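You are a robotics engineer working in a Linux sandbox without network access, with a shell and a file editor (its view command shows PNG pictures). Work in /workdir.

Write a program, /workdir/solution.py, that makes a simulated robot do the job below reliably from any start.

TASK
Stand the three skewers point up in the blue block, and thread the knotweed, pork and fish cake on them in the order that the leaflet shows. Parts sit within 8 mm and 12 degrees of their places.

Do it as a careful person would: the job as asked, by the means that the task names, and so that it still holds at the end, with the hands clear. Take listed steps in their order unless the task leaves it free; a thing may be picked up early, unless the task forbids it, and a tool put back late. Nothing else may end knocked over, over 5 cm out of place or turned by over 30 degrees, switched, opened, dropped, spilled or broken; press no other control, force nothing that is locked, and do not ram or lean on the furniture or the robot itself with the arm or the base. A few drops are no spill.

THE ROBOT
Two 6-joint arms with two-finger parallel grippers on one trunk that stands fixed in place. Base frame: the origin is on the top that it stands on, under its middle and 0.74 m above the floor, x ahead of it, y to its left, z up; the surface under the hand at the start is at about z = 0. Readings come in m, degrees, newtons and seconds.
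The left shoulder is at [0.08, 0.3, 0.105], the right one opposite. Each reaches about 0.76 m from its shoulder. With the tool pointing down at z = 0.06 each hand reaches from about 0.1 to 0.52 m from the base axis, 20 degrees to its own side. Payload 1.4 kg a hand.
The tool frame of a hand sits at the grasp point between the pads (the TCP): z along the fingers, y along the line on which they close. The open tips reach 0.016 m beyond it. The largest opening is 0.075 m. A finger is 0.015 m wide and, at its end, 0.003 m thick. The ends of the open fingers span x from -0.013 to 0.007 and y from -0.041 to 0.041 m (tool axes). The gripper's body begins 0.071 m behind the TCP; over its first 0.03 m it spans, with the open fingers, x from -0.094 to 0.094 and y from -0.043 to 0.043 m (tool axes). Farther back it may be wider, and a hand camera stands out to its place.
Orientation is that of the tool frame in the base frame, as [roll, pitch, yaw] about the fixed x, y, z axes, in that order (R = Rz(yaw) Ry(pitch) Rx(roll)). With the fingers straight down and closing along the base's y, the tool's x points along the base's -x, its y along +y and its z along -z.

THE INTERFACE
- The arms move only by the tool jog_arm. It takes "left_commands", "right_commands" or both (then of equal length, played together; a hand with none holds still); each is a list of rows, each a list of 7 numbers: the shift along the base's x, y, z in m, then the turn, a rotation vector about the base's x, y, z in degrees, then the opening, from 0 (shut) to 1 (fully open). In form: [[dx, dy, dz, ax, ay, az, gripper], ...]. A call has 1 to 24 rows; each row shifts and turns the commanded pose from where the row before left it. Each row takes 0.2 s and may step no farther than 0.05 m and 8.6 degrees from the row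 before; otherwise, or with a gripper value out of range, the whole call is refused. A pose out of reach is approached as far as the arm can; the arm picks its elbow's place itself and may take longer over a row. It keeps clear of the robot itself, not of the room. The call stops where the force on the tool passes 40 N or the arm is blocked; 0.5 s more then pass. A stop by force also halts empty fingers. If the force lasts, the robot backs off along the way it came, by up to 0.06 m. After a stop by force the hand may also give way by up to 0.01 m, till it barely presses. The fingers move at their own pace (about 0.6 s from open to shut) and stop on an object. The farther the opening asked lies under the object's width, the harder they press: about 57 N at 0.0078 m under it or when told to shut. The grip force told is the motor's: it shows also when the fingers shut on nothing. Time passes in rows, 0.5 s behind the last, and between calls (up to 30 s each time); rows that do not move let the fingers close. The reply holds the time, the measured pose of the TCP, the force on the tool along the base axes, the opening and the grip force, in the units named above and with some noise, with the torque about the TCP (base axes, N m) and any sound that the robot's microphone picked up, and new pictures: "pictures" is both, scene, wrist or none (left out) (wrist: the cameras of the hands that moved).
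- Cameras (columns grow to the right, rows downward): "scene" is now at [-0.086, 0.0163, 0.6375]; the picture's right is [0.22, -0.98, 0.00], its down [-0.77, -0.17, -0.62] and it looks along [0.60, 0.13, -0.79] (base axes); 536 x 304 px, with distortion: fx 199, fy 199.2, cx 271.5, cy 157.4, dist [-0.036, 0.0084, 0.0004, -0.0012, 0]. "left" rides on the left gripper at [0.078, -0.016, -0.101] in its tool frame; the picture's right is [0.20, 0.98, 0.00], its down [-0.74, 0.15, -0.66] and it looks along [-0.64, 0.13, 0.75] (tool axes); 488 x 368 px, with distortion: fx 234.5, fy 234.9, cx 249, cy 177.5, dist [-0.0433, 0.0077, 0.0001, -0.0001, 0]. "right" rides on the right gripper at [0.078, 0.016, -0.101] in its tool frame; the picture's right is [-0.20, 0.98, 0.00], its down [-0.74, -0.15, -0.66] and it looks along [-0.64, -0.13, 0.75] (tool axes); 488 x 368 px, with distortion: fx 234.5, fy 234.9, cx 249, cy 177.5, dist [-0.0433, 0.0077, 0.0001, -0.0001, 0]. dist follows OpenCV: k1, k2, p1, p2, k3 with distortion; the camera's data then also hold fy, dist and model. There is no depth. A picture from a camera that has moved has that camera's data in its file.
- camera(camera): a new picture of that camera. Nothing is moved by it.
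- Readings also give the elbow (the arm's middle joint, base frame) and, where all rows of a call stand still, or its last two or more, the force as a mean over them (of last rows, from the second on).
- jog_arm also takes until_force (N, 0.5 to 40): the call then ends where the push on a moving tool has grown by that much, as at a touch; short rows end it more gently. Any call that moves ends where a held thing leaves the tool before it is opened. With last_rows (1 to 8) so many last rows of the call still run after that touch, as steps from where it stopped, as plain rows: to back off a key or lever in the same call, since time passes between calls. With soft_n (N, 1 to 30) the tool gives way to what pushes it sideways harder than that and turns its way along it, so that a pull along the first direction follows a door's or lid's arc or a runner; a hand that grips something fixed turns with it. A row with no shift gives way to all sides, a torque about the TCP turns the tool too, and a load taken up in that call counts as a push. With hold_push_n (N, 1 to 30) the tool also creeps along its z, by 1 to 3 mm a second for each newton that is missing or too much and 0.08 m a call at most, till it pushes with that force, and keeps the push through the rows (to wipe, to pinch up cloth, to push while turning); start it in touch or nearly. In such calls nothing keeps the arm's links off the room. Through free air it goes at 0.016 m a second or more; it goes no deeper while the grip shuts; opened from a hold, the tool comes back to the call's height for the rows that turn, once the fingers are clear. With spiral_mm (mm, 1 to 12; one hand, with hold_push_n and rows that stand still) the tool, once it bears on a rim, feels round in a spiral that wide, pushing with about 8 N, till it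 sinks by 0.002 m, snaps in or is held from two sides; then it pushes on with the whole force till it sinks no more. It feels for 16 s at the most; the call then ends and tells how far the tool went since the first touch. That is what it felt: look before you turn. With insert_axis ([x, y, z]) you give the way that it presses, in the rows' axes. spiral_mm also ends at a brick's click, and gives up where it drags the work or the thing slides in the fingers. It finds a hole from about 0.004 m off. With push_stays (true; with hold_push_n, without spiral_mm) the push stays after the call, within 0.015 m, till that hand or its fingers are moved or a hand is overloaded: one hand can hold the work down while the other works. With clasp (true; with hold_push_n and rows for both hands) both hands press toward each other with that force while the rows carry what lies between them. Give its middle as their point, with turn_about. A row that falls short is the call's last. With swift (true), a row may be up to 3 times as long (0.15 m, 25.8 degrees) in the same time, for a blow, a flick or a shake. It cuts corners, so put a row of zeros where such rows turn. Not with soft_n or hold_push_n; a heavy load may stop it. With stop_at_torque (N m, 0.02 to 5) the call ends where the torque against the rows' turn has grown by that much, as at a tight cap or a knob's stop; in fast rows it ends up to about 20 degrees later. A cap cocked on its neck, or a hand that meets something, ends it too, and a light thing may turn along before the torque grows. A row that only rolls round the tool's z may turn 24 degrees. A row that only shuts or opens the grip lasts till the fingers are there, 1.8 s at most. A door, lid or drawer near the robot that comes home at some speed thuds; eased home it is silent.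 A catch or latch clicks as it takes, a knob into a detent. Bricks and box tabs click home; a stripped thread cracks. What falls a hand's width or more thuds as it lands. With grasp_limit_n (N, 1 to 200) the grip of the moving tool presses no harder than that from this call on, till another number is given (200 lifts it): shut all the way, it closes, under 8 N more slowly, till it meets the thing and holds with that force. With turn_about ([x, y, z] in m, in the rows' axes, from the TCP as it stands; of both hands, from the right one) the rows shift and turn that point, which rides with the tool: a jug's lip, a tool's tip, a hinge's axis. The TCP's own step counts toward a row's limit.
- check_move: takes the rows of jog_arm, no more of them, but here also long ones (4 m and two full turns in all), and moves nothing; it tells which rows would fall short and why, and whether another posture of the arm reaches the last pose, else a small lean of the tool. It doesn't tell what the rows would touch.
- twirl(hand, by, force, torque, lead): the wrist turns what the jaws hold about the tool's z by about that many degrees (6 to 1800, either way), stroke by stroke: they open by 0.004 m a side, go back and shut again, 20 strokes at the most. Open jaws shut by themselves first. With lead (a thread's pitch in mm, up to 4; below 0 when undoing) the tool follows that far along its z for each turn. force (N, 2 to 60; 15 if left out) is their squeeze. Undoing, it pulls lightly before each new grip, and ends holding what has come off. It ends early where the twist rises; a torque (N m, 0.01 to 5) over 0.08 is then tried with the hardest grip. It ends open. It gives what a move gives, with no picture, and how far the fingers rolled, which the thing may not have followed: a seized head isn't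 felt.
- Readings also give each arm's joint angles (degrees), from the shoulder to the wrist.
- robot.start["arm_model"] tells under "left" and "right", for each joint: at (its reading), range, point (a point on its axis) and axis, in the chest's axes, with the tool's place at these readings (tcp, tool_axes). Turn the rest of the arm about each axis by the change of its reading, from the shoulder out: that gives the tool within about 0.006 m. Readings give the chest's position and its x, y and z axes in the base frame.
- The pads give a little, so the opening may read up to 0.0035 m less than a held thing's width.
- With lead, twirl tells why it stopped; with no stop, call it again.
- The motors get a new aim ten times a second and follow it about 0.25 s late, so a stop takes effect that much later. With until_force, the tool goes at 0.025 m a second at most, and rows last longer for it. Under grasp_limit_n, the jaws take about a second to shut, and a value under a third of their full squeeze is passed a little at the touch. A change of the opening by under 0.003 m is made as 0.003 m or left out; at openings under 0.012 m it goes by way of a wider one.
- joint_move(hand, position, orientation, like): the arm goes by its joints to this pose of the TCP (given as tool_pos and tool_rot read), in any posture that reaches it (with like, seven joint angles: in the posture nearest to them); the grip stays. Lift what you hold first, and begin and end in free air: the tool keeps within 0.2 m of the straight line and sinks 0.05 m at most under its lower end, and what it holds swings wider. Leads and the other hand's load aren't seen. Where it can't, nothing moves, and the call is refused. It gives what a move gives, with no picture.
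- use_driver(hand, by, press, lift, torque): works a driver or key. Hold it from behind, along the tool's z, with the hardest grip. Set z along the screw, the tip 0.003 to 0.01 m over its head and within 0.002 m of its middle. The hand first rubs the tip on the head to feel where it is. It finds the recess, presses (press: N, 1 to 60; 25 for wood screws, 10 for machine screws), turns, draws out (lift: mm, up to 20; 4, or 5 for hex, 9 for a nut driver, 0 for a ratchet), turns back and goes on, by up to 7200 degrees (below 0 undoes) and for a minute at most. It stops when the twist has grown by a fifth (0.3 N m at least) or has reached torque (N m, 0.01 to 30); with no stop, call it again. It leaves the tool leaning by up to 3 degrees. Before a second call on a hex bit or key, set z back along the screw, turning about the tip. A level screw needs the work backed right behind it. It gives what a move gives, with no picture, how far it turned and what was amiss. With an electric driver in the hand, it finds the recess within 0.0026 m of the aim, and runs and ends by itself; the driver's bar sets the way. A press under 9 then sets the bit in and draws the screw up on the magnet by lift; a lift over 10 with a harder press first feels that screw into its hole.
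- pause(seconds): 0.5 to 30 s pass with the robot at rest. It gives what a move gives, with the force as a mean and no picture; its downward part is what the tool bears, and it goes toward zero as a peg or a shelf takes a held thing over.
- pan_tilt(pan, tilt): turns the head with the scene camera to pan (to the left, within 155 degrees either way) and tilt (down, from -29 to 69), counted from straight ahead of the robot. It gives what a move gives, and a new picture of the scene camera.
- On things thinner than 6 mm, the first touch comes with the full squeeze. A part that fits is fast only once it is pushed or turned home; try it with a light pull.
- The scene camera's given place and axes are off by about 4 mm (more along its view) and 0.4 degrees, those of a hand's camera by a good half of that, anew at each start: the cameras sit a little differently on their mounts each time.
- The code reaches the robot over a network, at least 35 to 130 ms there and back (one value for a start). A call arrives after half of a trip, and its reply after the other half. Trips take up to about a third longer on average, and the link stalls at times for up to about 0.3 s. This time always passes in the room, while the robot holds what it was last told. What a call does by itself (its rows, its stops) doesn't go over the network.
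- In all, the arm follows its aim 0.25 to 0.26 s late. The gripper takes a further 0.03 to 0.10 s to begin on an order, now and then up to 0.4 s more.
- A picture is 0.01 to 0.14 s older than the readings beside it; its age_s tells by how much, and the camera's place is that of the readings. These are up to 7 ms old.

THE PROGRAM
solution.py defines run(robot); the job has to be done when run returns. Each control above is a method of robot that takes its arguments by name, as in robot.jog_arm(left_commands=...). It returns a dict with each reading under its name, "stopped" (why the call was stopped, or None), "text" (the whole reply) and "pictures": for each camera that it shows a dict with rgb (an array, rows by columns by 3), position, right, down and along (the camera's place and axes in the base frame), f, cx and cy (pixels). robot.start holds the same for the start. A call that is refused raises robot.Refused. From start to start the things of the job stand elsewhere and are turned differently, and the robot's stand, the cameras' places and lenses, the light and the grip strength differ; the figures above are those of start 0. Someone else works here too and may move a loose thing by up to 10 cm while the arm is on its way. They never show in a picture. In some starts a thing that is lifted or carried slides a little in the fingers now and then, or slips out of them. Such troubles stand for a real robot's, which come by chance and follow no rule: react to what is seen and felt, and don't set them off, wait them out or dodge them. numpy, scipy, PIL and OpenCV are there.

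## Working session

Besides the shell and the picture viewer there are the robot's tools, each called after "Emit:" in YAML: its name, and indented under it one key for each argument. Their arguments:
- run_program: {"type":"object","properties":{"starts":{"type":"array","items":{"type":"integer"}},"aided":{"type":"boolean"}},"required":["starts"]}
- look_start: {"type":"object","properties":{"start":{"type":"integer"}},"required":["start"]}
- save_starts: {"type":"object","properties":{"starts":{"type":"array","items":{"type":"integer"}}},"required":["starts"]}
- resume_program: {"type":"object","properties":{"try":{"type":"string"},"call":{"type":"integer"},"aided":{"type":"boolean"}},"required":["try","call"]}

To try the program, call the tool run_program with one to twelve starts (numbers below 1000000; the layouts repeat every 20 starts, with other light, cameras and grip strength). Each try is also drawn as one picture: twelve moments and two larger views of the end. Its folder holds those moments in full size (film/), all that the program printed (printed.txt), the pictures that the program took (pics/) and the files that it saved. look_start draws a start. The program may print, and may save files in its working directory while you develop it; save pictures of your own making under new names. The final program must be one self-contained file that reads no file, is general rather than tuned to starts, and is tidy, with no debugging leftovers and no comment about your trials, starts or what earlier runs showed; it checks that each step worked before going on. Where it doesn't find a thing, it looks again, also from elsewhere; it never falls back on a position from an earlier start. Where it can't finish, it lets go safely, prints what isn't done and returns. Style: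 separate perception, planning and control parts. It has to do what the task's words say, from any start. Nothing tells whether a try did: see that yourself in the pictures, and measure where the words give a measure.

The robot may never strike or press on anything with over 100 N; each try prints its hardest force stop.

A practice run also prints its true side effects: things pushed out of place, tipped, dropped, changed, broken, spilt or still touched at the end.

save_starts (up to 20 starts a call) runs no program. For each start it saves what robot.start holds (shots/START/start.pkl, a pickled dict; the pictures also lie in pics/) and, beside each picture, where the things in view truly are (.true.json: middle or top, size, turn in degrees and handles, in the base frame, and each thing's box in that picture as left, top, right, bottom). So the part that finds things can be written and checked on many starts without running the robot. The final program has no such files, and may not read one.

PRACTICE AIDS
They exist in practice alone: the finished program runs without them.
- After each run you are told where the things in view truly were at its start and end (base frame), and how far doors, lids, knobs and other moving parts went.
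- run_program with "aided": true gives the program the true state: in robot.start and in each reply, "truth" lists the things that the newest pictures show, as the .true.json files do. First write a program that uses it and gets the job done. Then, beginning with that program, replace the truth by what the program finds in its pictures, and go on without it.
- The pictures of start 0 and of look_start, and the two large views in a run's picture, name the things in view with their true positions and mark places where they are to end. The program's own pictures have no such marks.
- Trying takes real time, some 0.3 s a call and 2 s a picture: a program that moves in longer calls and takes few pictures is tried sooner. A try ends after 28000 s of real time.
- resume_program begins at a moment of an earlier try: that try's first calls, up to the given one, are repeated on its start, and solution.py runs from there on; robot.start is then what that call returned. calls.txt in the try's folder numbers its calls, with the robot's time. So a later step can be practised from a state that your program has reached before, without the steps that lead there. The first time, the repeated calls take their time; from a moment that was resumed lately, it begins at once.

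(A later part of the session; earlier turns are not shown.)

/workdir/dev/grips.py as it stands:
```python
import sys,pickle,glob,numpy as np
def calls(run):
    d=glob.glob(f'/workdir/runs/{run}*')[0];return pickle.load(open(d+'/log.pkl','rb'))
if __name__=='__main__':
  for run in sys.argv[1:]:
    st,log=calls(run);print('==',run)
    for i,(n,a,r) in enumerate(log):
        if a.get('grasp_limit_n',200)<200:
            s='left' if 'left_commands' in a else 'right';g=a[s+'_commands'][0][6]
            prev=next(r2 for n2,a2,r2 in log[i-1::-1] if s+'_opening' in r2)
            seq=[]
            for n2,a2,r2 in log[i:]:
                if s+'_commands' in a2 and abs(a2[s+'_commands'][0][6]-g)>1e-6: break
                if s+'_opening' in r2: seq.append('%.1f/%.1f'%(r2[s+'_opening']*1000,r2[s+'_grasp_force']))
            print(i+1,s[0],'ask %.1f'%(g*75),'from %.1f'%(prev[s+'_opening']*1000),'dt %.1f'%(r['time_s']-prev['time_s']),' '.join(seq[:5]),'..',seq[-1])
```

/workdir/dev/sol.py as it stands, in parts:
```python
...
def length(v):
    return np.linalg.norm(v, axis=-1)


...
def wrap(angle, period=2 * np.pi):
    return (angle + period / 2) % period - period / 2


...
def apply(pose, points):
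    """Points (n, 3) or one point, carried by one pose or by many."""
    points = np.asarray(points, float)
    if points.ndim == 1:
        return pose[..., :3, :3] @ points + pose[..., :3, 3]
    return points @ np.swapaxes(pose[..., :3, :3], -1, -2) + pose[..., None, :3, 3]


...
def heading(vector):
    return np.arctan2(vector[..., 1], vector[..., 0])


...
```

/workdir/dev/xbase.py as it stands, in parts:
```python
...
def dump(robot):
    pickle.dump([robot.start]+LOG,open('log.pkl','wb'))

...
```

```bash
cd /workdir; export OPENBLAS_NUM_THREADS=1; cat dev/ins.py dev/tr.py dev/fv.py; python3 dev/ins.py runs/016_start9 | cut -c1-200; sed -n '/\[1[0-4][0-9]\]/p' runs/016_start9/notes.txt | cut -c1-180 | tail -22; sed -n '/\[3[0-9][0-9]\]/p;/\[4[0-9][0-9]\]/p' runs/016_start9/notes.txt | cut -c1-180 | head -60
```

```text
import sys,re
for d in sys.argv[1:]:
    print('==',d[-8:],end='')
    for l in open(d+'/notes.txt'):
        if 'held skewer' in l:
            v=list(map(float,re.search(r'block \[(.*?)\]',l)[1].split()));x=(v[0]+31)%62-31
            print(('%.1f,%.1f@%.0f'%(x,v[1],v[2]-40)) ,end=' ')
        elif 'SPIRAL' in l: print('SP',end=' ')
        elif 'PICK' in l and 'skewer' in l: print('\n',l.split()[0],l.split()[2][0],end=' ')
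        elif 'Setback' in l and ('skewer' in l or 'block' in l): print('\n  X',l.split(':')[1][:24].strip(),end=' ')
    print()
"""tr.py run name a b: true places of a kind of thing"""
import sys;sys.path.insert(0,'/workdir/dev')
from grips import *
st,log=calls(sys.argv[1]);a0,b0=map(int,sys.argv[3:5]);seen=set()
for i,(n,a,r) in enumerate(log):
    for t in r.get('truth',[]):
        if sys.argv[2] in t['name'] and 'tray' not in t['name'].replace(sys.argv[2],''):
            k=(tuple(t['centre']),t['yaw'],t['tilt'])
            if k not in seen and a0<=i+1<=b0: print(i+1,t['name'][:8],*k)
            if i+1>=a0-30: seen.add(k)
"""fv.py run call... : zoomed fits"""
import sys,pickle,glob
sys.path.insert(0,'/workdir/dev')
from sol import *
from mont import mont
def pic(t):
    p=Picture.__new__(Picture);p.camera,rgb,p.pose,p.focus,p.centre,cover=t;p.rgb=rgb.astype(np.float32);p.cover=cover.astype(np.float32);p.size=np.array(rgb.shape[1::-1]);p.likeness={}
    smooth=cv2.GaussianBlur(p.rgb,(0,0),.7);r,g,b=np.moveaxis(np.log(smooth+6),-1,0);p.light,w,l=smooth.mean(-1),r-b,g-(r+b)/2
    grey=(p.light>70)&(smooth.max(-1)<245)&(abs(w-.08)<.33)&(abs(l)<.12);p.warm=w-np.median(w[grey]);p.lush=l-np.median(l[grey]);p.tones=np.log(cv2.GaussianBlur(p.rgb,(0,0),.5)+25)
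    return p
def zoom(p,centre,solids=(),half=(30,30),k=4,text=''):
    c=np.round(p.project(centre)).astype(int);M=np.array([[-k,0,k*(c[0]+half[0])],[0,-k,k*(c[1]+half[1])]],float)
    im=np.clip(cv2.warpAffine(p.rgb,M,(2*k*half[0],2*k*half[1]),flags=cv2.INTER_CUBIC),0,255).astype(np.uint8)[...,::-1].copy()
    for so,po in solids:
        _,n,loc,*_=so.outline((inverse(p.pose)@po)[None])
        for u,v in zip(p.flatten(loc),p.shows(loc)): cv2.circle(im,tuple(((M@[*u,1])*16).astype(int)),18,(0,255,255) if v else (255,0,255),-1,cv2.LINE_AA,4)
    cv2.putText(im,text,(3,14),0,.45,(0,0,255),1);return im
if __name__=='__main__':
  ims=[];tag='held'
  for arg in sys.argv[1:]:
    if '_' in arg: F=pickle.load(open(glob.glob(f'/workdir/runs/{arg}')[0]+'/fits.pkl','rb'));run=arg;continue
    if arg.isalpha(): tag=arg;continue
    a,_,b=arg.partition('-')
    for n,t,ps,kind,pose,m in F:
        if int(a)<=n<=int(b or a) and t==tag:
            for p in ps: ims.append(zoom(pic(p),apply(pose,[0,0,(.015 if t=='held' else .135)*(kind=='skewer')]),[(SOLIDS[kind],pose)],text='%s %d %s %.2f'%(run[-2:],n,p[0],m)))
  mont(ims,'/workdir/tmp/m.png',6,1)
== 6_start9
 [46] l -1.1,-1.3@28 -0.4,0.6@8 0.8,0.3@4 -2.6,1.1@4 0.6,0.8@7 -1.1,-0.4@-9 0.1,-0.4@-17 0.1,-0.0@-31 
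 [105] l -0.6,-2.3@27 -0.3,0.8@8 -1.7,0.0@4 0.1,0.5@4 1.4,0.8@0 SP -0.9,-2.0@-1 2.3,3.8@8 0.1,-0.2@10 0.2,-0.2@4 -0.7,-0.1@-1 0.5,0.2@-1 SP -0.5,-1.5@-2 1.6,0.9@11 -2.4,-0.5@8 -0.2,0.3@4 0.3,0.4@-1 0.
  X the skewer does not go 4.6,0.1@25 -2.0,1.7@10 1.4,1.1@4 -0.2,-0.2@2 -0.6,-0.2@-1 SP -1.3,-0.5@-13 
 [313] l 1.2,-1.5@26 -0.9,1.6@9 -1.4,0.5@4 0.2,-0.1@6 0.3,-0.0@-0 SP -0.1,-2.5@-0 2.7,-0.0@11 1.5,-0.1@10 -0.9,0.7@2 -0.7,0.9@4 0.6,-0.5@6 0.0,-1.1@-1 SP -1.4,-0.3@-30 
[100]   held skewer m 0.53 tool [ 24.5  -1.  108.3] ang -15.2 block [62.1 -0.   9.1] lean [-0.  0.] spin 0.7 F [0.7, -1.4, 2.3] op 0.0025 60.6
[105]   stand m 0.70 tip [ 62.2  -0.3 157.9]
[105] PICK left skewer [247.6 140.7   6. ] tilt 15 az -35 rating 0.0324 open 0.026 m 1.00
[108]   stand m 0.77 tip [ -5.9   1.3 155.7]
[116]   grasped 0.0027 60.1
[118]   holder m 0.55
[120]   holder m 0.53
[124]   watcher [ 179.9 -129.9   85.9] tilt 43 az -17 dist 221 worker tilt 15 az -87 down to 117
[126]   held skewer m 0.62 tool [ 19.9  -0.6 106.8] ang -13.7 block [-0.6 -2.3 66.8] lean [0.7 1.4] spin 0.3 F [1.1, 1.0, -0.8] op 0.0027 60.5
[132]   held skewer m 0.57 tool [ 20.2  -0.9 107.4] ang -13.8 block [-0.3  0.8 47.8] lean [-0. -0.] spin 0.8 F [-0.2, 0.2, -0.2] op 0.0027 59.8
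[138]   held skewer m 0.55 tool [ 19.8  -1.  107.5] ang -13.2 block [-1.7  0.  44. ] lean [0.5 0.4] spin -0.7 F [-1.5, 1.8, -1.1] op 0.0027 60.2
[144]   held skewer m 0.52 tool [ 18.8  -0.7 107.1] ang -12.9 block [ 0.1  0.5 43.7] lean [0.4 0. ] spin 0.3 F [-1.4, 3.2, -1.8] op 0.0027 60.1
[147]   held skewer m 0.54 tool [ 20.3  -0.5 106. ] ang -14.2 block [ 1.4  0.8 40.2] lean [-0.8 -0. ] spin -0.6 F [1.0, -1.0, 4.9] op 0.0027 59.9
[147]   SPIRAL
[302]   held skewer m 0.53 tool [ 25.8  -1.4 105.6] ang -17.4 block [-62.2  -0.2  42.5] lean [-0.1 -0.1] spin -0.1 F [-1.4, -0.1, -0.8] op 0.0027 59.8
[305]   held skewer m 0.52 tool [ 24.7  -1.6 103.8] ang -16.9 block [-62.6  -0.2  39.3] lean [0.6 0.5] spin 0.1 F [0.3, -1.3, 4.1] op 0.0027 60.0
[305]   SPIRAL
[306] STOP stopped in row 4 (left hand): it sank and bears again, or is held from two sides; the commanded pose is now the measured one
[308]   held skewer m 0.45 tool [ 26.6  -1.  105. ] ang -17.6 block [-63.3  -0.5  27.1] lean [-0.5 -0.1] spin -0.2 F [-0.6, -0.5, 0.0] op 0.0027 59.8
[313]   stand m 0.68 tip [-63.2   0.3 157.9]
[313] PICK left skewer [197.7 134.4   6. ] tilt 15 az -35 rating 0.0317 open 0.026 m 1.00
[317]   stand m 0.76 tip [-57.6   1.7 155.6]
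[323]   grasped 0.0027 59.7
[325]   holder m 0.40
[327]   holder m 0.41
[330]   watcher [ 182.  -130.6   88.3] tilt 45 az -18 dist 221 worker tilt 15 az -87 down to 118
[332]   held skewer m 0.59 tool [ 23.6  -0.4 107.4] ang -15.3 block [ 1.2 -1.5 65.8] lean [-0.4  0.2] spin 0.6 F [-0.8, 1.3, -0.7] op 0.0027 59.9
[338]   held skewer m 0.55 tool [ 23.1  -1.  106.9] ang -15.2 block [-0.9  1.6 49.2] lean [ 0.2 -0.1] spin 1.0 F [-0.1, -0.1, -0.4] op 0.0027 59.8
[344]   held skewer m 0.53 tool [ 22.6  -1.2 106.9] ang -14.5 block [-1.4  0.5 44.4] lean [1.  0.2] spin -0.3 F [-0.8, 1.0, -0.7] op 0.0027 60.0
[350]   held skewer m 0.54 tool [ 22.9  -1.1 105.6] ang -15.1 block [ 0.2 -0.1 45.8] lean [-0.7 -0.3] spin 0.5 F [0.2, -0.7, 0.6] op 0.0027 59.9
[353]   held skewer m 0.53 tool [ 22.7  -0.9 106.4] ang -14.7 block [ 0.3 -0.  39.9] lean [-0.2  0.8] spin -0.9 F [0.5, -0.3, 5.5] op 0.0027 59.8
[353]   SPIRAL
[356]   held skewer m 0.52 tool [ 23.3  -1.4 106. ] ang -15.4 block [-0.1 -2.5 39.9] lean [0.3 2.1] spin -0.1 F [-1.3, -0.1, 6.7] op 0.0027 59.9
[361]   held skewer m 0.53 tool [ 25.5  -0.7 108.1] ang -16.2 block [ 2.7 -0.  50.9] lean [-1.2 -0.3] spin -0.3 F [1.1, -1.8, 0.7] op 0.0027 60.3
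[367]   held skewer m 0.57 tool [ 24.4  -0.8 106.1] ang -15.8 block [ 1.5 -0.1 50. ] lean [0.1 0.2] spin 1.0 F [0.5, -1.2, 1.1] op 0.0027 59.8
[373]   held skewer m 0.54 tool [ 24.3  -0.4 108.2] ang -15.4 block [-0.9  0.7 41.9] lean [0.1 0.2] spin -1.1 F [-0.6, 1.4, -1.3] op 0.0027 59.7
[379]   held skewer m 0.52 tool [ 24.1  -1.2 107.7] ang -15.1 block [-0.7  0.9 43.9] lean [ 0.4 -0.2] spin -0.1 F [0.3, -0.8, 0.4] op 0.0027 60.3
[385]   held skewer m 0.54 tool [ 24.5  -0.8 106.8] ang -15.6 block [ 0.6 -0.5 46.5] lean [-0.7  0. ] spin 0.2 F [-0.9, 0.5, 0.2] op 0.0027 59.6
[392]   held skewer m 0.51 tool [ 24.1  -0.5 107. ] ang -15.7 block [ 0.  -1.1 39.4] lean [-0.   1.1] spin 0.4 F [0.6, -0.1, 4.9] op 0.0027 59.8
[392]   SPIRAL
[395]   held skewer m 0.51 tool [ 25.6  -2.3 105. ] ang -16.6 block [-1.4 -0.3  9.6] lean [0.2 0.5] spin -2.3 F [0.2, 0.2, 5.9] op 0.0027 59.9
[401]   stand m 0.72 tip [ -1.6   0.2 159.3]
[413]   rings kS288,370:84 kS225,267:88 kS224,371:82 kS288,318:78 kL267,285:70 kS224,318:88 pS225,-197:83 pS226,-249:79 pS229,-312:73 fS289,-197:71 fS274,-256:63 fS291,-301:62
[413] PICK right fish cake [ 289.5 -196.7   12. ] tilt 30 az 66 rating 0.0174 open 0.035 m 0.71
[424]   grasped 0.0209 4.9
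[428]   watcher [287.3 -24.4 237. ] tilt 75 az -178 dist 234 worker tilt 30 az 103 down to 93
[431]   held fish cake m 0.69 tool [-2.8  0.1  9.7] ang -26.7 block [-62.6   1.8 180.5] lean [-3.3 -2. ]  F [1.5, 1.4, 1.3] op 0.0209 4.8
[431]   stand m 0.83 tip [-62.2  -0.1 158.2]
[435]   held fish cake m 0.68 tool [-2.7 -0.9 10.5] ang -32.7 block [-61.1  -0.5 178.1] lean [1.8 1.9]  F [0.2, -0.9, -1.0] op 0.0209 4.4
[435]   stand m 0.82 tip [-62.1  -0.1 158.5]
[439]   held fish cake m 0.73 tool [-4.1 -1.4 12.5] ang -31.1 block [-60.4  -0.4  87.7] lean [1.7 0.4]  F [0.6, -0.2, 0.5] op 0.0209 5.5
[443]   stack True m 0.46 [-62.6  -2.1  50. ]
[443] PICK left knotweed [225.  266.5  13. ] tilt 30 az -96 rating 0.0171 open 0.03 m 0.88
[453]   grasped 0.0169 10.8
[458]   watcher [ 199.9 -109.9  181.6] tilt 66 az -7 dist 212 worker tilt 30 az -77 down to 90
[461]   held knotweed m 0.81 tool [-1.4 -0.4 13.8] ang -29.7 block [ -3.2  -3.5 178.6] lean [-0.1  0.1]  F [0.5, -0.4, 0.6] op 0.0169 10.5
[461]   stand m 0.70 tip [ -0.5   0.5 158.9]
[467]   held knotweed m 0.79 tool [-1.  -0.3 13.9] ang -33.1 block [  1.    0.8 181.7] lean [-1.8 -2. ]  F [0.3, -0.8, 0.0] op 0.0169 10.3
[467]   stand m 0.71 tip [ -0.9   0.2 158.8]
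[473]   held knotweed m 0.77 tool [-1.2 -0.7 13.5] ang -31.5 block [ -1.5   0.4 180.6] lean [-1.  -1.1]  F [1.0, -0.3, 0.1] op 0.0169 10.2
[473]   stand m 0.69 tip [ -0.4   0.4 158.3]
[477]   held knotweed m 0.69 tool [-0.2 -1.1 12.6] ang -33.5 block [-1.5  0.9 83.6] lean [-1.6 -2.4]  F [0.6, -3.6, 2.4] op 0.0169 10.7
[481]   stack True m 0.49 [-0.1  3.5 51.3]
[481] PICK right pork [ 225.4 -196.9   12. ] tilt 30 az 78 rating 0.0167 open 0.039 m 0.83
[491]   grasped 0.023 2.0
[496]   watcher [154.9 119.  146.7] tilt 61 az 42 dist 201 worker tilt 30 az 63 down to 89
[499]   held pork m 0.88 tool [-2.1  0.8 12.6] ang -31.8 block [ 63.    1.  178.2] lean [2.1 0.8]  F [0.3, 0.6, 0.6] op 0.023 1.6
[499]   stand m 0.75 tip [ 61.2  -0.5 158. ]
```

```bash
cd /workdir; export OPENBLAS_NUM_THREADS=1; python3 dev/tr.py 016_start9 bamboo 130 275 | head -50; python3 dev/tr.py 016_start9 block 0 275; python3 dev/fv.py 016_start9 held 166 169 192 195 241 244
```

```text
130 bamboo s (0.207, -0.005, 0.124) -135.0 1
133 bamboo s (0.208, -0.006, 0.123) -135.0 1
134 bamboo s (0.208, -0.006, 0.119) -135.0 1
135 bamboo s (0.206, -0.006, 0.12) -136.0 1
136 bamboo s (0.207, -0.006, 0.12) -135.0 1
139 bamboo s (0.209, -0.005, 0.12) -135.0 1
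140 bamboo s (0.209, -0.005, 0.12) -134.0 2
141 bamboo s (0.209, -0.006, 0.12) -134.0 2
142 bamboo s (0.208, -0.005, 0.119) -134.0 2
145 bamboo s (0.207, -0.005, 0.115) -134.0 1
148 bamboo s (0.207, -0.005, 0.115) -128.0 1
151 bamboo s (0.205, 0.0, 0.115) -129.0 5
152 bamboo s (0.207, -0.004, 0.124) -129.0 4
155 bamboo s (0.207, -0.006, 0.126) -129.0 2
156 bamboo s (0.206, -0.006, 0.125) -129.0 2
157 bamboo s (0.208, -0.006, 0.126) -129.0 2
158 bamboo s (0.208, -0.006, 0.125) -129.0 2
161 bamboo s (0.208, -0.005, 0.117) -129.0 2
162 bamboo s (0.208, -0.006, 0.12) -130.0 1
167 bamboo s (0.207, -0.005, 0.115) -130.0 1
170 bamboo s (0.207, -0.003, 0.115) -129.0 1
173 bamboo s (0.208, -0.003, 0.115) -130.0 1
176 bamboo s (0.21, -0.006, 0.115) -128.0 3
177 bamboo s (0.208, -0.002, 0.123) -128.0 3
178 bamboo s (0.208, -0.005, 0.128) -128.0 2
182 bamboo s (0.208, -0.005, 0.124) -129.0 2
183 bamboo s (0.208, -0.005, 0.125) -128.0 2
184 bamboo s (0.207, -0.007, 0.125) -128.0 1
187 bamboo s (0.207, -0.006, 0.123) -128.0 2
188 bamboo s (0.208, -0.005, 0.12) -128.0 2
189 bamboo s (0.207, -0.007, 0.121) -128.0 2
190 bamboo s (0.208, -0.006, 0.12) -129.0 2
193 bamboo s (0.207, -0.004, 0.115) -129.0 2
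194 bamboo s (0.207, -0.005, 0.115) -129.0 2
196 bamboo s (0.206, -0.003, 0.115) -128.0 1
202 bamboo s (0.209, -0.006, 0.115) -128.0 3
203 bamboo s (0.208, 0.0, 0.123) -128.0 4
204 bamboo s (0.209, -0.006, 0.128) -128.0 2
207 bamboo s (0.207, -0.006, 0.125) -129.0 1
209 bamboo s (0.208, -0.006, 0.125) -129.0 1
210 bamboo s (0.209, -0.006, 0.125) -129.0 1
213 bamboo s (0.209, -0.006, 0.121) -129.0 2
214 bamboo s (0.208, -0.007, 0.12) -129.0 2
215 bamboo s (0.208, -0.005, 0.119) -128.0 2
219 bamboo s (0.207, -0.004, 0.115) -128.0 2
222 bamboo s (0.207, -0.003, 0.115) -128.0 1
225 bamboo s (0.207, -0.003, 0.115) -127.0 1
228 bamboo s (0.209, -0.002, 0.115) -127.0 4
229 bamboo s (0.208, -0.003, 0.124) -127.0 4
232 bamboo s (0.206, -0.006, 0.126) -128.0 2
1 blue ske (0.207, -0.006, 0.02) -137.0 0
```

View /workdir/tmp/m.png

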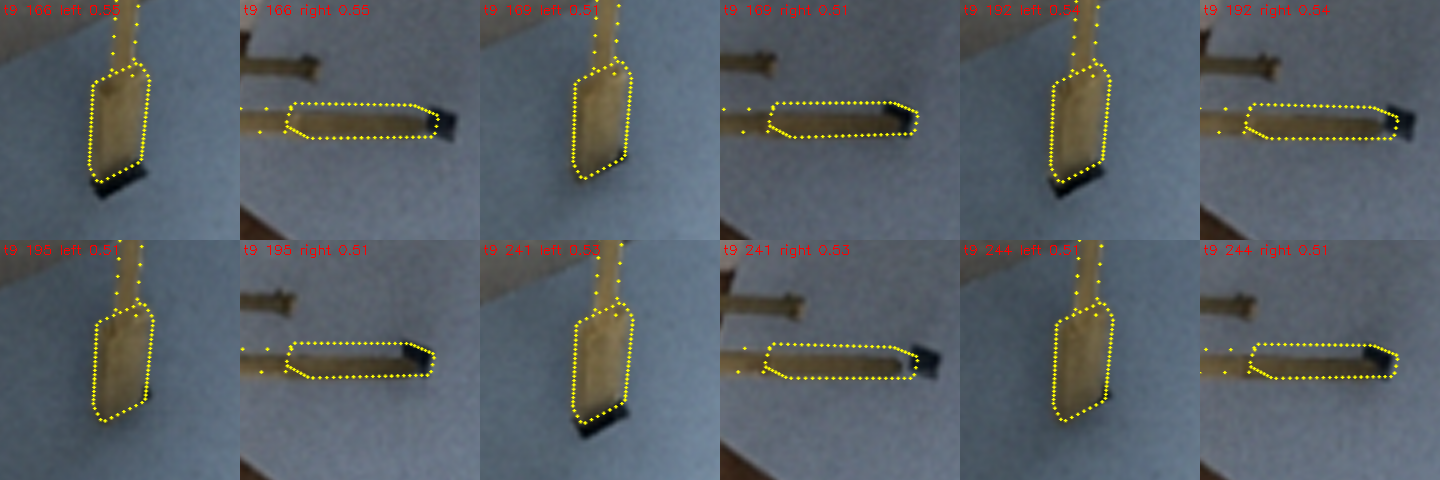

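```bash
cd /workdir; sed -n 1,400p dev/src/10_vision.py
```

```text
# =========================================================================================
# Perception
# =========================================================================================

JITTER = np.r_[[0.06 * DEG] * 3, [0.0003] * 3]


def sample(image, pixels):
    """An image's values at fractional pixels (..., 2)."""
    flat = np.asarray(pixels, np.float32).reshape(-1, 2)
    padded = np.resize(flat, (len(flat) // 1024 + 1, 1024, 2))
    values = cv2.remap(image, padded, None, cv2.INTER_LINEAR, borderMode=cv2.BORDER_REPLICATE)
    values = values.reshape(-1, *image.shape[2:])[:len(flat)]
    return values.reshape(*np.shape(pixels)[:-1], *image.shape[2:])


class Picture:
    """An undistorted picture, its colours, and where its camera is believed to be."""

    def __init__(self, camera, data, posture=None):
        self.camera = camera
        axes = Rotation.from_matrix(np.transpose([data["right"], data["down"], data["along"]]))
        self.given = self.pose = frame(axes.as_matrix(), data["position"])
        self.posture, self.jitter = posture, JITTER
        self.focus = np.array([data["f"], data.get("fy", data["f"])])
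        self.centre = np.array([data["cx"], data["cy"]])
        matrix = np.array([[self.focus[0], 0, self.centre[0]], [0, self.focus[1], self.centre[1]],
                           [0, 0, 1]])
        self.size = np.array(data["rgb"].shape[1::-1])
        maps = cv2.initUndistortRectifyMap(matrix, np.asarray(data.get("dist", np.zeros(5))), None,
                                           matrix, tuple(self.size), cv2.CV_32FC1)
        self.rgb = cv2.remap(data["rgb"], *maps, cv2.INTER_CUBIC).astype(np.float32)
        self.cover = np.full(self.rgb.shape[:2], 9, np.float32)
        self.likeness = {}

        smooth = cv2.GaussianBlur(self.rgb, (0, 0), 0.7)
        red, green, blue = np.moveaxis(np.log(smooth + 6), -1, 0)
        self.light, warm, lush = smooth.mean(-1), red - blue, green - (red + blue) / 2
        grey = (self.light > 70) & (smooth.max(-1) < 245) & (abs(warm - 0.08) < 0.33)
        grey &= abs(lush) < 0.12
        self.warm = warm - (np.median(warm[grey]) if grey.any() else 0)
        self.lush = lush - (np.median(lush[grey]) if grey.any() else 0)
        self.tones = np.log(cv2.GaussianBlur(self.rgb, (0, 0), 0.5) + 25)

    @property
    def eye(self):
        return self.pose[:3, 3]

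    def like(self, kind):
        """How much each pixel has the colour of a kind of thing, from 0 to 1."""
        if kind not in self.likeness:
            self.likeness[kind] = COLOURS[kind](self).astype(np.float32)
        return self.likeness[kind]

    def tinted(self, hue, width, faint, full):
        off = abs(np.degrees(np.arctan2(self.lush, self.warm)) - hue)
        return ramp(np.hypot(self.lush, self.warm), faint, full) * ramp(-off, -2 * width, -width)

    def blue_print(self):
        paper = cv2.morphologyEx(self.light, cv2.MORPH_CLOSE, np.ones((41, 41)))
        return ramp(-self.warm, 0.02, 0.2) * ramp(1 - self.light / (paper + 1), 0.2, 0.4)

    def glitter(self):
        slopes = [cv2.Sobel(self.tones.mean(-1), cv2.CV_32F, *order) for order in ((1, 0), (0, 1))]
        return cv2.GaussianBlur(ramp(np.hypot(*slopes), 0.1, 0.5), (0, 0), 1)

    def flatten(self, local):
        return local[..., :2] / np.maximum(local[..., 2:], 1e-3) * self.focus + self.centre

    def project(self, points):
        return self.flatten(apply(inverse(self.pose), points))

    def rays(self, pixels):
        flat = (np.asarray(pixels) - self.centre) / self.focus
        return np.concatenate([flat, np.ones_like(flat[..., :1])], -1) @ self.pose[:3, :3].T

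    def on_level(self, pixels, height):
        rays = self.rays(pixels)
        return self.eye + rays * (height - self.eye[2]) / np.minimum(rays[..., 2:], -1e-3)

    def shows(self, local, border=3):
        """Which points, in the camera's frame, lie in the picture with nothing before them."""
        pixels = self.flatten(local)
        inside = ((pixels > border) & (pixels < self.size - 1 - border)).all(-1)
        column, row = np.moveaxis(np.clip(pixels + 0.5, 0, self.size - 1).astype(int), -1, 0)
        return inside & (local[..., 2] > 0.02) & (local[..., 2] < self.cover[row, column])

    def sees(self, points, border=3):
        return self.shows(apply(inverse(self.pose), points), border)

    def is_near(self, points):
        """Which points are near enough, and seen steeply enough, to make out small things."""
        sight = self.eye - points
        return (length(sight) < 0.42) & (unit(sight)[..., 2] > 0.45)

    def hide_behind(self, spheres):
        """Notes how far the view reaches at each pixel before it meets one of the spheres."""
        self.cover[:] = 9
        local = apply(inverse(self.pose), spheres[:, :3])
        for i in np.argsort(-local[:, 2] - spheres[:, 3]):
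            (x, y, depth), radius = local[i], spheres[i, 3]
            if depth > 1.2 * radius and np.hypot(x, y) < 2 * depth:
                across = self.focus[0] * radius / depth
                axes = 16 * across * np.array([length(local[i]) / depth, 1])
                cv2.ellipse(self.cover, tuple((16 * self.flatten(local[i])).astype(int)),
                            tuple(axes.astype(int)), np.degrees(np.arctan2(y, x)), 0, 360,
                            float(depth + radius), -1, cv2.LINE_8, 4)


COLOURS = {
    "block": lambda p: np.sqrt(ramp(-p.warm, 0.04, 0.3)) * ramp(p.light, 30, 50),
    "holder": lambda p: ramp(p.warm, 0.35, 0.6) * ramp(-p.lush, -0.12, -0.03),
    "leaflet": Picture.blue_print,
    "tray": Picture.glitter,
    "skewer": lambda p: p.tinted(15, 6, 0.08, 0.4),
    "knotweed": lambda p: p.tinted(43, 12, 0.05, 0.25),
    "pork": lambda p: p.tinted(-27, 10, 0.04, 0.18),
    "fish cake": lambda p: p.tinted(5, 12, 0.02, 0.15),
}


def prism(section, low, high, step, place=np.eye(4)):
    """Points along a convex prism's edges, each with its two faces' normals and its run."""
    corners = np.c_[section, np.zeros(len(section))]
    sides = unit(np.cross(np.roll(corners, -1, 0) - corners, UP))
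    rows = []
    for i, (corner, after) in enumerate(zip(corners, np.roll(corners, -1, 0))):
        for start, end, *faces in ((corner + high * UP, after + high * UP, UP, sides[i]),
                                   (corner + low * UP, after + low * UP, -UP, sides[i]),
                                   (corner + low * UP, corner + high * UP, sides[i - 1], sides[i])):
            count = int(length(end - start) / step) + 1
            run = unit(np.cross(*faces)) * length(end - start) / count
            rows += [[start + (k + 0.5) / count * (end - start), *faces, run] for k in range(count)]
    return np.array(rows) @ place[:3, :3].T + np.outer([1, 0, 0, 0], place[:3, 3])


class Solid:
    """A thing of one colour, made of prisms, as a camera sees its edges."""

    SHARP = 0.0

    def __init__(self, kind, *prisms):
        self.kind = kind
        self.points, self.first, self.second, self.runs = np.swapaxes(np.concatenate(prisms), 0, 1)

    def outline(self, poses, creases=False):
        """The edge points seen from a camera, for poses (k, 4, 4) in that camera's frame.

        Gives the index of the pose and of the point, the point in the camera's frame, the
        outward normal in the picture, the edge's seen length, and whether it is on the rim.
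        """
        sight = inverse(poses)[:, None, :3, 3] - self.points
        first, second = ((sight * normals).sum(-1) > 0 for normals in (self.first, self.second))
        k, n = np.nonzero((first | second) if creases else (first != second))
        rotations = poses[k, :3, :3]
        local = -np.einsum("nij,nj->ni", rotations, sight[k, n])
        outward = np.cross(self.runs[n], unit(sight[k, n])) * np.where(first[k, n], 1, -1)[:, None]
        normals = unit(np.einsum("nij,nj->ni", rotations[:, :2], outward))
        return k, n, local, normals, length(outward), first[k, n] != second[k, n]

    def contrast(self, picture, poses, gap):
        """For each pose, how well the outline parts this kind's colour from others.

        Gives the match, up to 1 for a perfect one in full view, and the share that is in view.
        """
        k, _, local, normals, weights, _ = self.outline(inverse(picture.pose) @ poses)
        pixels, like = picture.flatten(local), picture.like(self.kind)
        seen = weights * picture.shows(local) / np.bincount(k, weights, len(poses))[k]
        inner, outer = pixels - gap * normals, pixels + gap * normals
        step = sample(like, inner) - sample(like, outer)
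        if self.SHARP:
            jump = length(sample(picture.tones, inner) - sample(picture.tones, outer)) / np.sqrt(gap)
            coloured = np.sqrt(sample(like, pixels - max(gap, 1.5) * normals))
            step += self.SHARP * (1.4 * coloured * jump / (jump + 0.35) - step)
        return np.bincount(k, seen * step, len(poses)), np.bincount(k, seen, len(poses))

    def share_seen(self, picture, pose):
        return self.contrast(picture, pose[None], 1.5)[1][0]

    def edges(self, picture, pose, reach):
        """Finds the edges within some pixels of where they should be."""
        wide = reach > 3
        _, n, local, normals, _, rim = self.outline((inverse(picture.pose) @ pose)[None], not wide)
        keep = picture.shows(local, 5) & (wide | (self.points[n, 2] > 0.008))
        points, normals, rim = self.points[n[keep]], normals[keep], rim[keep]
        pixels, like = picture.flatten(local[keep]), picture.like(self.kind)
        steps = np.arange(-reach - 1.5, reach + 1.51, 0.5)
        lines = pixels[:, None] + steps[:, None] * normals[:, None]
        if wide:
            values = sample(like, lines)
            slopes = 28 * (values[:, :-4] - values[:, 4:])
        else:
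            across = (normals[:, ::-1] * [1, -1])[:, None]
            values = sum(sample(picture.rgb, lines + d * across) for d in (-1.5, -0.5, 0.5, 1.5)) / 4
            change = unit(values[:, :4].mean(1) - values[:, -4:].mean(1))
            slopes = np.einsum("nsc,nc->ns", values[:, 1:-3] - values[:, 3:-1], change)
        peak = np.clip(slopes.argmax(1), 1, slopes.shape[1] - 2)
        before, top, after = (slopes[np.arange(len(peak)), peak + d] for d in (-1, 0, 1))
        between = 0.5 * (before - after) / np.minimum(before - 2 * top + after, -1e-6)
        found = pixels + (steps[2 + peak] + 0.5 * np.clip(between, -1, 1))[:, None] * normals
        good = (top > 4) & (top >= before) & (top >= after)
        good &= (sample(like, found - 3 * normals) > 0.25)
        good &= rim | (sample(like, found + 3 * normals) > 0.3)
        return Edges(points[good], normals[good], found[good], np.minimum(top[good] / 25, 1))


class Skewer(Solid):
    """A skewer from its foot along z, the wide side of its paddle along x."""

    SHARP = 0.5

    def __init__(self, low):
        paddle = [prism(rectangle(*PADDLE[:2]), 0, PADDLE[2], 0.0015)] if low < PADDLE[2] else []
        point = SKEWER_LENGTH - 0.008
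        shaft = prism(circle(SKEWER_RADIUS, 8), max(low, PADDLE[2]), point, 0.005)
        shaft = shaft[abs(shaft[:, 1, 2]) < 0.5]
        tip = prism(circle(SKEWER_RADIUS / 2, 6), point, SKEWER_LENGTH - 0.001, 0.003)
        super().__init__("skewer", *paddle, shaft, tip[tip[:, 1, 2] > -0.5])


class Ring(Solid):
    """A ring about its middle, its hole along z, perhaps squeezed to a width along y."""

    SHARP = 0.5

    def __init__(self, kind, width=1.0):
        self.radius, self.height = RING_SIZE[kind]
        self.shape = disc(1.0) * [1, min(width / (2 * self.radius), 1), 1]
        super().__init__(kind, prism(self.radius * self.shape[:, :2], -self.height / 2,
                                     self.height / 2, 0.007))

    def end_face(self, picture, poses):
        """Evidence for or against the hole and the near rim of the end that faces the camera."""
        local = inverse(picture.pose) @ poses
        facing = -(unit(local[:, :3, 3]) * local[:, :3, 2]).sum(-1)
        end = shifted(local, np.sign(facing)[:, None] * self.height / 2 * local[:, :3, 2])
        hole, face = (apply(end, self.shape * (HOLE_RADIUS + d)) for d in (-0.0016, 0.002))
        dark, bright = (sample(picture.tones, picture.flatten(p)).mean(-1) for p in (hole, face))
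        coloured = np.sqrt(sample(picture.like(self.kind), picture.flatten(face)))
        evidence = np.tanh(1.5 * (bright - dark)) * (0.5 + 0.5 * coloured) - 0.15
        evidence = (evidence * picture.shows(face)).mean(1)

        rim = apply(end, self.shape * self.radius)
        near = ramp(-(unit(rim - end[:, None, :3, 3]) * unit(rim)).sum(-1), 0, 0.6)
        down = unit(picture.flatten(local[:, :3, 3]) - picture.flatten(end[:, :3, 3]))[:, None]
        above, below = (sample(picture.tones, picture.flatten(rim) + d * down) for d in (-1, 1))
        crease = (np.tanh(3 * length(above - below)) - 0.4) * near * picture.shows(rim)
        return (0.3 * evidence + 0.2 * crease.mean(1)) * ramp(abs(facing), 0.08, 0.25)

    def contrast(self, picture, poses, gap):
        match, seen = super().contrast(picture, poses, gap)
        return match + self.end_face(picture, poses), seen


@dataclass
class Edges:
    """Points of a solid, and the lines in a picture on which they were found."""
    points: np.ndarray
    normals: np.ndarray
    pixels: np.ndarray
    weights: np.ndarray

    def misfit(self, picture, pose):
        """Distances from the lines in pixels, the points, and the distances' gradients."""
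        points = apply(pose, self.points)
        local = apply(inverse(picture.pose), points)
        pull = self.normals * picture.focus / local[:, 2:]
        gradients = np.c_[pull, -(pull * local[:, :2]).sum(1) / local[:, 2]]
        distances = ((picture.flatten(local) - self.pixels) * self.normals).sum(1)
        return distances, points, gradients @ picture.pose[:3, :3].T


def rectangle(length_, width):
    return np.array([(1, -1), (1, 1), (-1, 1), (-1, -1)]) * [length_ / 2, width / 2]


def circle(radius, count=12):
    angles = np.linspace(0, 2 * np.pi, count, endpoint=False)
    return radius * np.c_[np.cos(angles), np.sin(angles)]


def disc(radius):
    """Points round the origin on a level."""
    return np.c_[circle(radius), np.zeros(12)]


CARD_FACE = frame(turn([0, CARD_LEAN, 0]) @ np.array([[0, 0, -1], [-1, 0, 0], [0, 1, 0]]))
BOXES = {kind: Solid(kind, prism(rectangle(*size[:2]), 0, size[2], 0.005))
         for kind, size in BOX_SIZE.items()}
BLUE_PRINT = Solid("leaflet", *(prism(patch, -1e-4, 0, 0.008, CARD_FACE) for patch in BLUE_PATCHES))
SOLIDS = {"skewer": Skewer(0), **{kind: Ring(kind) for kind in RING_SIZE}}


def search(score, spread, gaps, count=400):
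    """The offset that scores best, among those to be expected from a spread (size x ways).

    score(offsets, gap) rates many offsets; each gap is one round, narrower than the last.
    """
    random = np.random.default_rng(0)
    ways = spread.shape[1]
    best, cloud = np.zeros((1, ways)), np.eye(ways) * 1.3
    for i, gap in enumerate(gaps):
        draws = random.standard_normal((count if i else 3 * count, ways)) @ cloud.T
        tried = np.vstack([best, draws + best[random.integers(len(best), size=len(draws))]])
        rated = score(tried @ spread.T, gap) - 0.004 * (tried ** 2).sum(1)
        best = tried[np.argsort(-rated)[:max(count // 25, 2 * ways)]]
        cloud = np.linalg.cholesky(0.5 * np.cov(best.T) + 0.1 * cloud @ cloud.T)
    return spread @ best[0]


def fit(pictures, solid, pose, pivot, doubt, gaps=(3, 2.5, 2, 1.5, 1.5, 1, 1, 1, 1)):
    """Betters a thing's pose; gives it and the match where the thing is in view.

    doubt holds how far it may be turned about, and shifted along, the axes of the pivot pose.
    """
    def moved(twists):
        return nudged(pivot, twists) @ inverse(pivot) @ pose

    def score(twists, gap):
        return sum(solid.contrast(p, moved(twists), gap)[0] for p in pictures)

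    spread = (np.kron(np.eye(2), pivot[:3, :3]) * doubt)[:, np.flatnonzero(doubt)]
    best = moved(search(score, spread, gaps, 50 * spread.shape[1]))
    return best, match_of(pictures, solid, best)


def match_of(pictures, solid, pose):
    match, seen = np.sum([solid.contrast(p, pose[None], 1.5) for p in pictures], 0)[:, 0]
    return match / max(seen, 0.25)


def ring_guesses(picture, kind, ground):
    """Likely poses of rings of a kind that stand or lie on points of the ground."""
    solid, scale = SOLIDS[kind], picture.focus[0] / np.median(length(ground - picture.eye))
    like = cv2.blur(picture.like(kind), (int(0.01 * scale) + 1,) * 2)
    filling = sample(like, picture.project(ground + UP * solid.height / 2))
    spots = ground[np.argsort(-filling)[:min(3000, (filling > 0.3).sum())]]
    stances = [frame(origin=UP * solid.height / 2)]
    stances += [along([*axis, 0], UP * solid.radius) for axis in circle(1, 16)[:8]]
    if not len(spots):
        return
    rated = np.array([solid.contrast(picture, shifted(stance, spots), 0.0025 * scale)[0]
                      for stance in stances])
    for _ in range(9):
        if rated.max() < 0.2:
            return
        apart = length(spots - spots[rated.max(0).argmax()])
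        near = np.where(apart < 0.012, rated, -1)
        yield shifted(stances[0], spots[near[0].argmax()])
        yield shifted(stances[1 + near[1:].max(1).argmax()], spots[near[1:].max(0).argmax()])
        rated[:, apart < 0.016] = -1


def is_standing(pose):
    return abs(pose[2, 2]) > 0.7


def refine_ring(picture, kind, pose):
    """Betters a loose ring's pose and gives the match; lying counts as the less likely stance."""
    lying = not is_standing(pose)
    pose, match = fit([picture], SOLIDS[kind], pose, frame(origin=pose[:3, 3]),
                      [0, 0, 12 * DEG * lying, 0.002, 0.002, 0], (2, 1.5, 1, 1))
    return pose, match - 0.06 * lying


def find_rings(picture, ground):
    """The rings in full view on points of the ground as (pose, match, kind), the best first."""
    ground = ground[picture.sees(ground + 0.011 * UP, 8) & picture.is_near(ground)]
    found = [(*refine_ring(picture, kind, pose), kind) for kind in RING_SIZE if len(ground)
             for pose in ring_guesses(picture, kind, ground)]
    kept = []
    for pose, match, kind in sorted(found, key=lambda entry: -entry[1]):
        for other, better, name in kept:
            apart = (pose - other)[:3, 3]
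            if better > match + 0.08:
                apart = np.cross(apart, unit(pose[:3, 3] - picture.eye))
            if length(apart) < 0.85 * (RING_SIZE[kind][0] + RING_SIZE[name][0]):
                break
        else:
            if SOLIDS[kind].share_seen(picture, pose) > 0.8:
                kept.append((pose, match, kind))
    return kept


def find_lying_skewer(picture):
    """The pose and match of the likeliest skewer that lies about in a picture."""
    step, level = 0.0015, 0.015
    spots = np.stack(grid(np.arange(0, 0.55, step), np.arange(-0.6, 0.6, step), [level]), -1)
    colour = sample(picture.like("skewer"), picture.project(spots))
    colour *= picture.sees(spots) & picture.is_near(spots)
    colour = colour.reshape(len(np.arange(0, 0.55, step)), -1)
    x, y = (a.reshape(101, 101) for a in grid(*[step * np.arange(-50, 51)] * 2))
    lines = []
    for run in circle(1, 120)[:60]:
        off = abs(x * run[1] - y * run[0])
        ridge = ramp(-off, -0.003, -0.001) - 0.5 * ramp(-abs(off - 0.007), -0.003, -0.001)
        response = cv2.filter2D(colour, -1, ridge * (np.hypot(x, y) < SKEWER_LENGTH / 2))
        lines.append((response.max(), spots[response.argmax()], np.r_[run, 0]))
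    _, middle, run = max(lines, key=lambda line: line[0])
    fits, sight = [], middle - picture.eye
```

```bash
cd /workdir; export OPENBLAS_NUM_THREADS=1; sed -n 400,605p dev/src/10_vision.py | sed -n '1,140p'; cat > dev/twist_data.py <<'E'
import sys,pickle,glob
sys.path.insert(0,'/workdir/dev')
from sol import *
out=[]
for d in sorted(glob.glob('runs/01[456]_*')):
    st,log=pickle.load(open(d+'/log.pkl','rb'));F=pickle.load(open(d+'/fits.pkl','rb'))
    for n,t,ps,kind,pose,m in F:
        if t=='held' and kind=='skewer':
            c=apply(pose,[0,0,.075]);T=[x for r in (log[n-1][2],log[n-2][2]) for x in r.get('truth',[]) if x['name'].startswith('bamboo')]
            if not T: continue
            x=min(T,key=lambda x:length(np.array(x['centre'])-c))
            if length(np.array(x['centre'])-c)<.01 and x['tilt']<6: out.append((d[5:],n,ps,pose,m,x))
print(len(out));pickle.dump(out[::2],open('tmp/twist.pkl','wb'))
e=np.array([np.degrees(wrap(heading(p[:3,0])-np.radians(x['yaw']),np.pi)) for d,n,ps,p,m,x in out])
print(np.percentile(abs(e),[50,80,90,95,100]))
import collections
g=collections.defaultdict(list)
for o,v in zip(out,e): g[o[0]].append(v)
for k,v in g.items(): print(k,' '.join('%.0f'%a for a in v))
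E
python3 dev/twist_data.py
```

```text
    fits, sight = [], middle - picture.eye
    for height, way in itertools.product((0.003, 0.02, 0.042), (run, -run)):
        centre = frame(np.c_[np.cross(UP, way), UP, way], middle + sight * (height - level) / sight[2])
        pose = centre @ frame(origin=-UP * SKEWER_LENGTH / 2)
        fits.append(fit([picture], SOLIDS["skewer"], pose, centre,
                        [6 * DEG, 1.5 * DEG, 0, 0.0015, 0.003, 0.012], (4, 3, 2, 2, 1.5, 1, 1)))
    return max(fits, key=lambda entry: entry[1] * SOLIDS["skewer"].share_seen(picture, entry[0]))


def refine_place(pictures, solid, place, doubt, gaps):
    """Betters a thing's x, y and yaw on the table; gives them and the match."""
    def score(offsets, gap):
        return np.mean([solid.contrast(p, on_table(*(place + offsets).T), gap)[0] for p in pictures], 0)

    offset = search(score, np.diag(doubt), gaps, 150)
    return place + offset, score(offset[None], gaps[-1])[0]


def find_on_table(picture, solid, yaws):
    """Searches the table for a large thing; gives its x, y, yaw and the match."""
    places = np.stack(grid(np.arange(0.05, 0.58, 0.01), np.arange(-0.35, 0.45, 0.01), yaws), -1)
    top = np.flatnonzero(solid.first[:, 2] > 0.3)
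    top = top[::len(top) // 14]
    inner = solid.points[top] - 0.01 * solid.second[top]
    filling = sample(picture.like(solid.kind), picture.project(apply(on_table(*places.T), inner)))
    places = places[np.argsort(-filling.mean(1))[:2500]]
    rough = places[solid.contrast(picture, on_table(*places.T), 2.5)[0].argmax()]
    return refine_place([picture], solid, rough, [0.008, 0.008, 5 * DEG], (2.5, 2, 1.5, 1.5))


def find_heap(picture, kind):
    """Roughly where most of a kind's colour lies on the table."""
    spots = np.stack(grid(np.arange(0.05, 0.55, 0.004), np.arange(-0.6, 0.6, 0.004), [0.015]), -1)
    colour = sample(picture.like(kind), picture.project(spots)) ** 2 * picture.sees(spots)
    amount = cv2.GaussianBlur(colour.reshape(125, -1), (0, 0), 12, borderType=cv2.BORDER_CONSTANT)
    return spots[amount.argmax()]


def find_tray(pictures, guesses):
    """The pose of a tray near one of some places, from the glitter along its rim."""
    def rim(inset):
        half, run = np.array(TRAY_SIZE[:2]) / 2 - inset, np.linspace(-0.75, 0.75, 9)
        sides = np.r_[np.c_[grid(run, [-1, 1])].T, np.c_[grid([-1, 1], run)].T] * half
        return np.c_[sides, np.full(len(sides), TRAY_SIZE[2] - 0.002)]

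    def score(places, gap):
        poses, total = on_table(*places.T), 0
        on, off = (apply(poses, rim(inset)) for inset in (0.004, -0.003 - 0.004 * gap))
        for picture in pictures:
            inner, outer = (sample(picture.like("tray"), picture.project(p)) for p in (on, off))
            total += ((inner - outer) * picture.sees(on) * picture.sees(off)).mean(1)
        return total

    places = np.array([guess + search(lambda offsets, gap: score(guess + offsets, gap),
                                      np.diag([0.02, 0.02, 15 * DEG]), (3, 3, 2, 2, 1, 1), 600)
                       for guess in np.array(guesses)])
    return on_table(*places[score(places, 1).argmax()])


def is_elsewhere(picture, solid, place):
    """Whether a large thing is missing from a picture, or fits much better in another place."""
    (match,), (seen,) = solid.contrast(picture, on_table(*place)[None], 2)
    if seen < 0.25:
        return False
    other, better = refine_place([picture], solid, place, [0.015, 0.015, 5 * DEG], (8, 6, 4, 3, 2))
    apart = length((other - place) * [1, 1, 0.1]) > 0.005
    return match < 0.12 * seen or (apart and better > 1.4 * match + 0.08)


def drawn_rings(card):
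    """Where the leaflet draws the rings of the finished stacks, stack by stack from below."""
    spots = DRAWN_STACKS[:, None] + np.arange(LAYERS)[:, None] * DRAWN_RING_STEP
    return apply(card @ CARD_FACE, spots.reshape(-1, 3))


def read_leaflet(picture, card):
    """The kinds of ring on each skewer from below, or None if the drawing is not clear."""
    spots = drawn_rings(card)
    warm, lush = (sample(tint, picture.project(spots)) for tint in (picture.warm, picture.lush))
    off = abs(np.degrees(np.arctan2(lush, warm))[:, None] - list(DRAWN_HUES.values()))
    if not picture.sees(spots).all() or off.min(1).max() > 11 or np.hypot(warm, lush).min() < 0.18:
        return None
    return np.array(list(DRAWN_HUES))[off.argmin(1)].reshape(-1, LAYERS).tolist()


class Survey:
    """One estimate of the arms' errors, the head camera's, and where block and holder stand.

    Each picture adds the edges of the two boxes. They are solved for together until settle()
    folds them into the prior.
    """

    PART = {"left": slice(0, 30), "right": slice(30, 60), "scene": slice(60, 66),
            "block": slice(66, 69), "holder": slice(69, 72)}
    UNKNOWN_PLACE = np.array([0.01, 0.01, 4 * DEG])

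    def __init__(self, models):
        self.models = models
        self.prior = np.r_[ArmModel.USUAL, ArmModel.USUAL, np.zeros(12)]
        self.prior_spread = np.diag(np.r_[ArmModel.SPREAD, ArmModel.SPREAD, [0.4 * DEG] * 3,
                                          [0.004] * 3, self.UNKNOWN_PLACE, self.UNKNOWN_PLACE] ** 2)
        self.state, self.spread, self.sights = self.prior.copy(), self.prior_spread.copy(), {}
        for side, model in models.items():
            model.errors = self.state[self.PART[side]]

    def pose(self, kind):
        return on_table(*self.state[self.PART[kind]])

    def settle(self):
        self.prior, self.prior_spread, self.sights = self.state.copy(), self.spread.copy(), {}

    def loosen(self, kind, doubt, place=None):
        """Allows for a box having moved, to a given place or by a little."""
        part = self.PART[kind]
        if place is not None:
            self.state[part] = place
        self.spread[part, part] += np.diag(np.square(doubt))
        self.settle()

    def predict(self, picture):
        """The pose of a picture's camera, and the twist that each unknown gives it."""
        part, effect = self.PART[picture.camera], np.zeros((6, len(self.state)))
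        if picture.posture is None:
            pose, effect[:, part] = nudged(picture.given, self.state[part]), np.eye(6)
        else:
            q, play, reading = picture.posture
            pose, effect[:, part] = self.models[picture.camera].camera(
                q, play, inverse(reading) @ picture.given)
        return pose, effect

    def equations(self, picture, found, noise):
        """A picture's normal equations, over the unknowns and then its own jitter."""
        pose, effect = self.predict(picture)
        jitter = self.sights[picture][1]
        picture.pose = nudged(pose, jitter)
        size = len(self.state)
        matrix = np.diag(np.r_[np.zeros(size), picture.jitter ** -2])
        vector = np.r_[np.zeros(size), jitter * picture.jitter ** -2]
        for kind, edges in found.items():
            box = self.pose(kind)
642
[ 3.67234834  8.909776    9.93085252 10.86709383 13.61593712]
014_start10 1 1 -0 0 0 0 0 0 0 1 2 2 -1 -2 -2 -2 -1 -3 -3 -3 -2 -3 -3 -3 -3 -3
014_start11 -3 -3 -5 -4 -4 -4 -3 -9 -9 -10 -10 -10 -9 -8 -8 -9 -9 -8 -8 3 3 5 3 5 5 5 4
014_start13 -8 -10 -10 -9 -9 -11 -10 -8 -9 -11 -10 -10 -10 -10 -8 -8 -9 -9 -9 -10 -9 -8 -8 -10 -11 -9 -10 -10 -8 -9 -11 -10 -10 -11 -11 -11 -13 -13 -13 -12 -14 -12 -12 -12 -13 -9 -9 -9 -6 -6 -8 -9 -10 -9 -7 -10 -10 -11 -9 -10 -11 -12 -13 -13 -10 -11 -11 -12 -12 -9 -8 -8 -10 -10 -10 -10 -10 -10 -8 -9 -9 -10 -10 -9 -9 -10 -10 -9 -10 -9 -9 -9 -9 -10 -10 -9 -8 -8 -9 -8 -9 -9 -10 -11 -9 -10 -9 -7 -6 -7 -7 -8 -9 -4 -6 -3 -5 -6 -6 -6
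014_start15 4 4 3 3 4 4 1 5 5 4 5 5 2 2 2 -2 -2 -2 -2 -2 -3 -3 -1 -2 -2 -3 -0 -1 0
014_start17 3 2 2 2 3 2 -0 2 3 4 2 2 1 0 3 3 1 2 2 2 4 0 3 2 1 2 1 1 0 0 1 1 2 1 1 1 0 1 -2 1 1 0 -0 -2 -2 9 7 8 7 6 6 6 7
014_start19 2 2 2 2 3 2 0 -0 3 3 4 4 8 7 9 9 9 8 9 9 8 9 8 7 8 6 8 9 9 9 9 7 8 8 7 9 8 9 9 8 8 9 8 -2 -1 -3 -4 -3 -2 -2 -2
014_start3 3 5 4 4 4 2 -1 -1 -2 -1 -3 -3 -4 -3 -5 -7 -7 -7 -7 -7 -10 -9 -9 -9 -8 -9 -10 -7 -7 -7 -8 -8 -7 -6 -7
014_start4 1 2 2 3 4 3 2 4 4 -2 -1 -0 -1 -1 0 -0 0 0 -0 0 -0 -0
015_start13 -1 -2 -2 -4 -6 -9 -9 -9 -9 -8 -1 -2 -2 -0 -1 -1 -1 -1 0 0 1
015_start15 1 1 0 1 2 2 3 -1 -2 -2 -2 -1 0 1 1 -0 -0 0 1 0 -1 -1 -0
015_start19 4 2 2 2 2 2 3 4 5 5 7 7 -0 -0 -1
015_start3 2 2 2 2 -2 -1 -2 -2 -2 -3 -1 -1 -1 -1
016_start0 1 1 1 1 1 0 0 1 2 2 1 1 3 -2 -2 -2 -1 -3 -3
016_start1 1 1 2 1 3 1 5 5 -1 -3 -2 -4 -3 -4 -2 -5 -3 -2 -3 -3 -3 -4
016_start2 0 1 -2 -4 -4 -6 -3 -4 -4 -5 -6 -6 -0 -2 -3 -3 -5 -4 -5 -5
016_start5 2 2 3 3 3 3 -2 -1 -1 -2 -1 -1 -0 0 -0 -0 -1 -1
016_start6 -1 -2 -1 -2 -3 -3 -3 -3 -3 -5 -7 -7 -1 -1 -0 -1 0 0 2 3 -2 -1 -3 -3 -5
016_start7 2 3 3 4 4 3 -1 -4 -4 -5 -5 -4 3 3 2 3 3 4 3
016_start8 -3 -4 -5 -5 -6 -5 -0 -4 -5 -5 -5 -5 -1 -3 -5 -5 -6 -4 -6 -6
016_start9 1 1 2 2 4 5 6 6 -2 -1 -3 -3 -4 -8 -8 -7 -8 -7 -9 -8 -9 -9 -8 -9 -9 -8 -9 -8 -10 -10 -10 -10 -9 -9 -10 -11 -9 -12 -12 -12 -12 -12 -12 -12 -13 -13 -13 -13 -13 -9 -1 -0 -0 0 -1 -8 -8 -8 -9 -9 -9 -9 -10
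```

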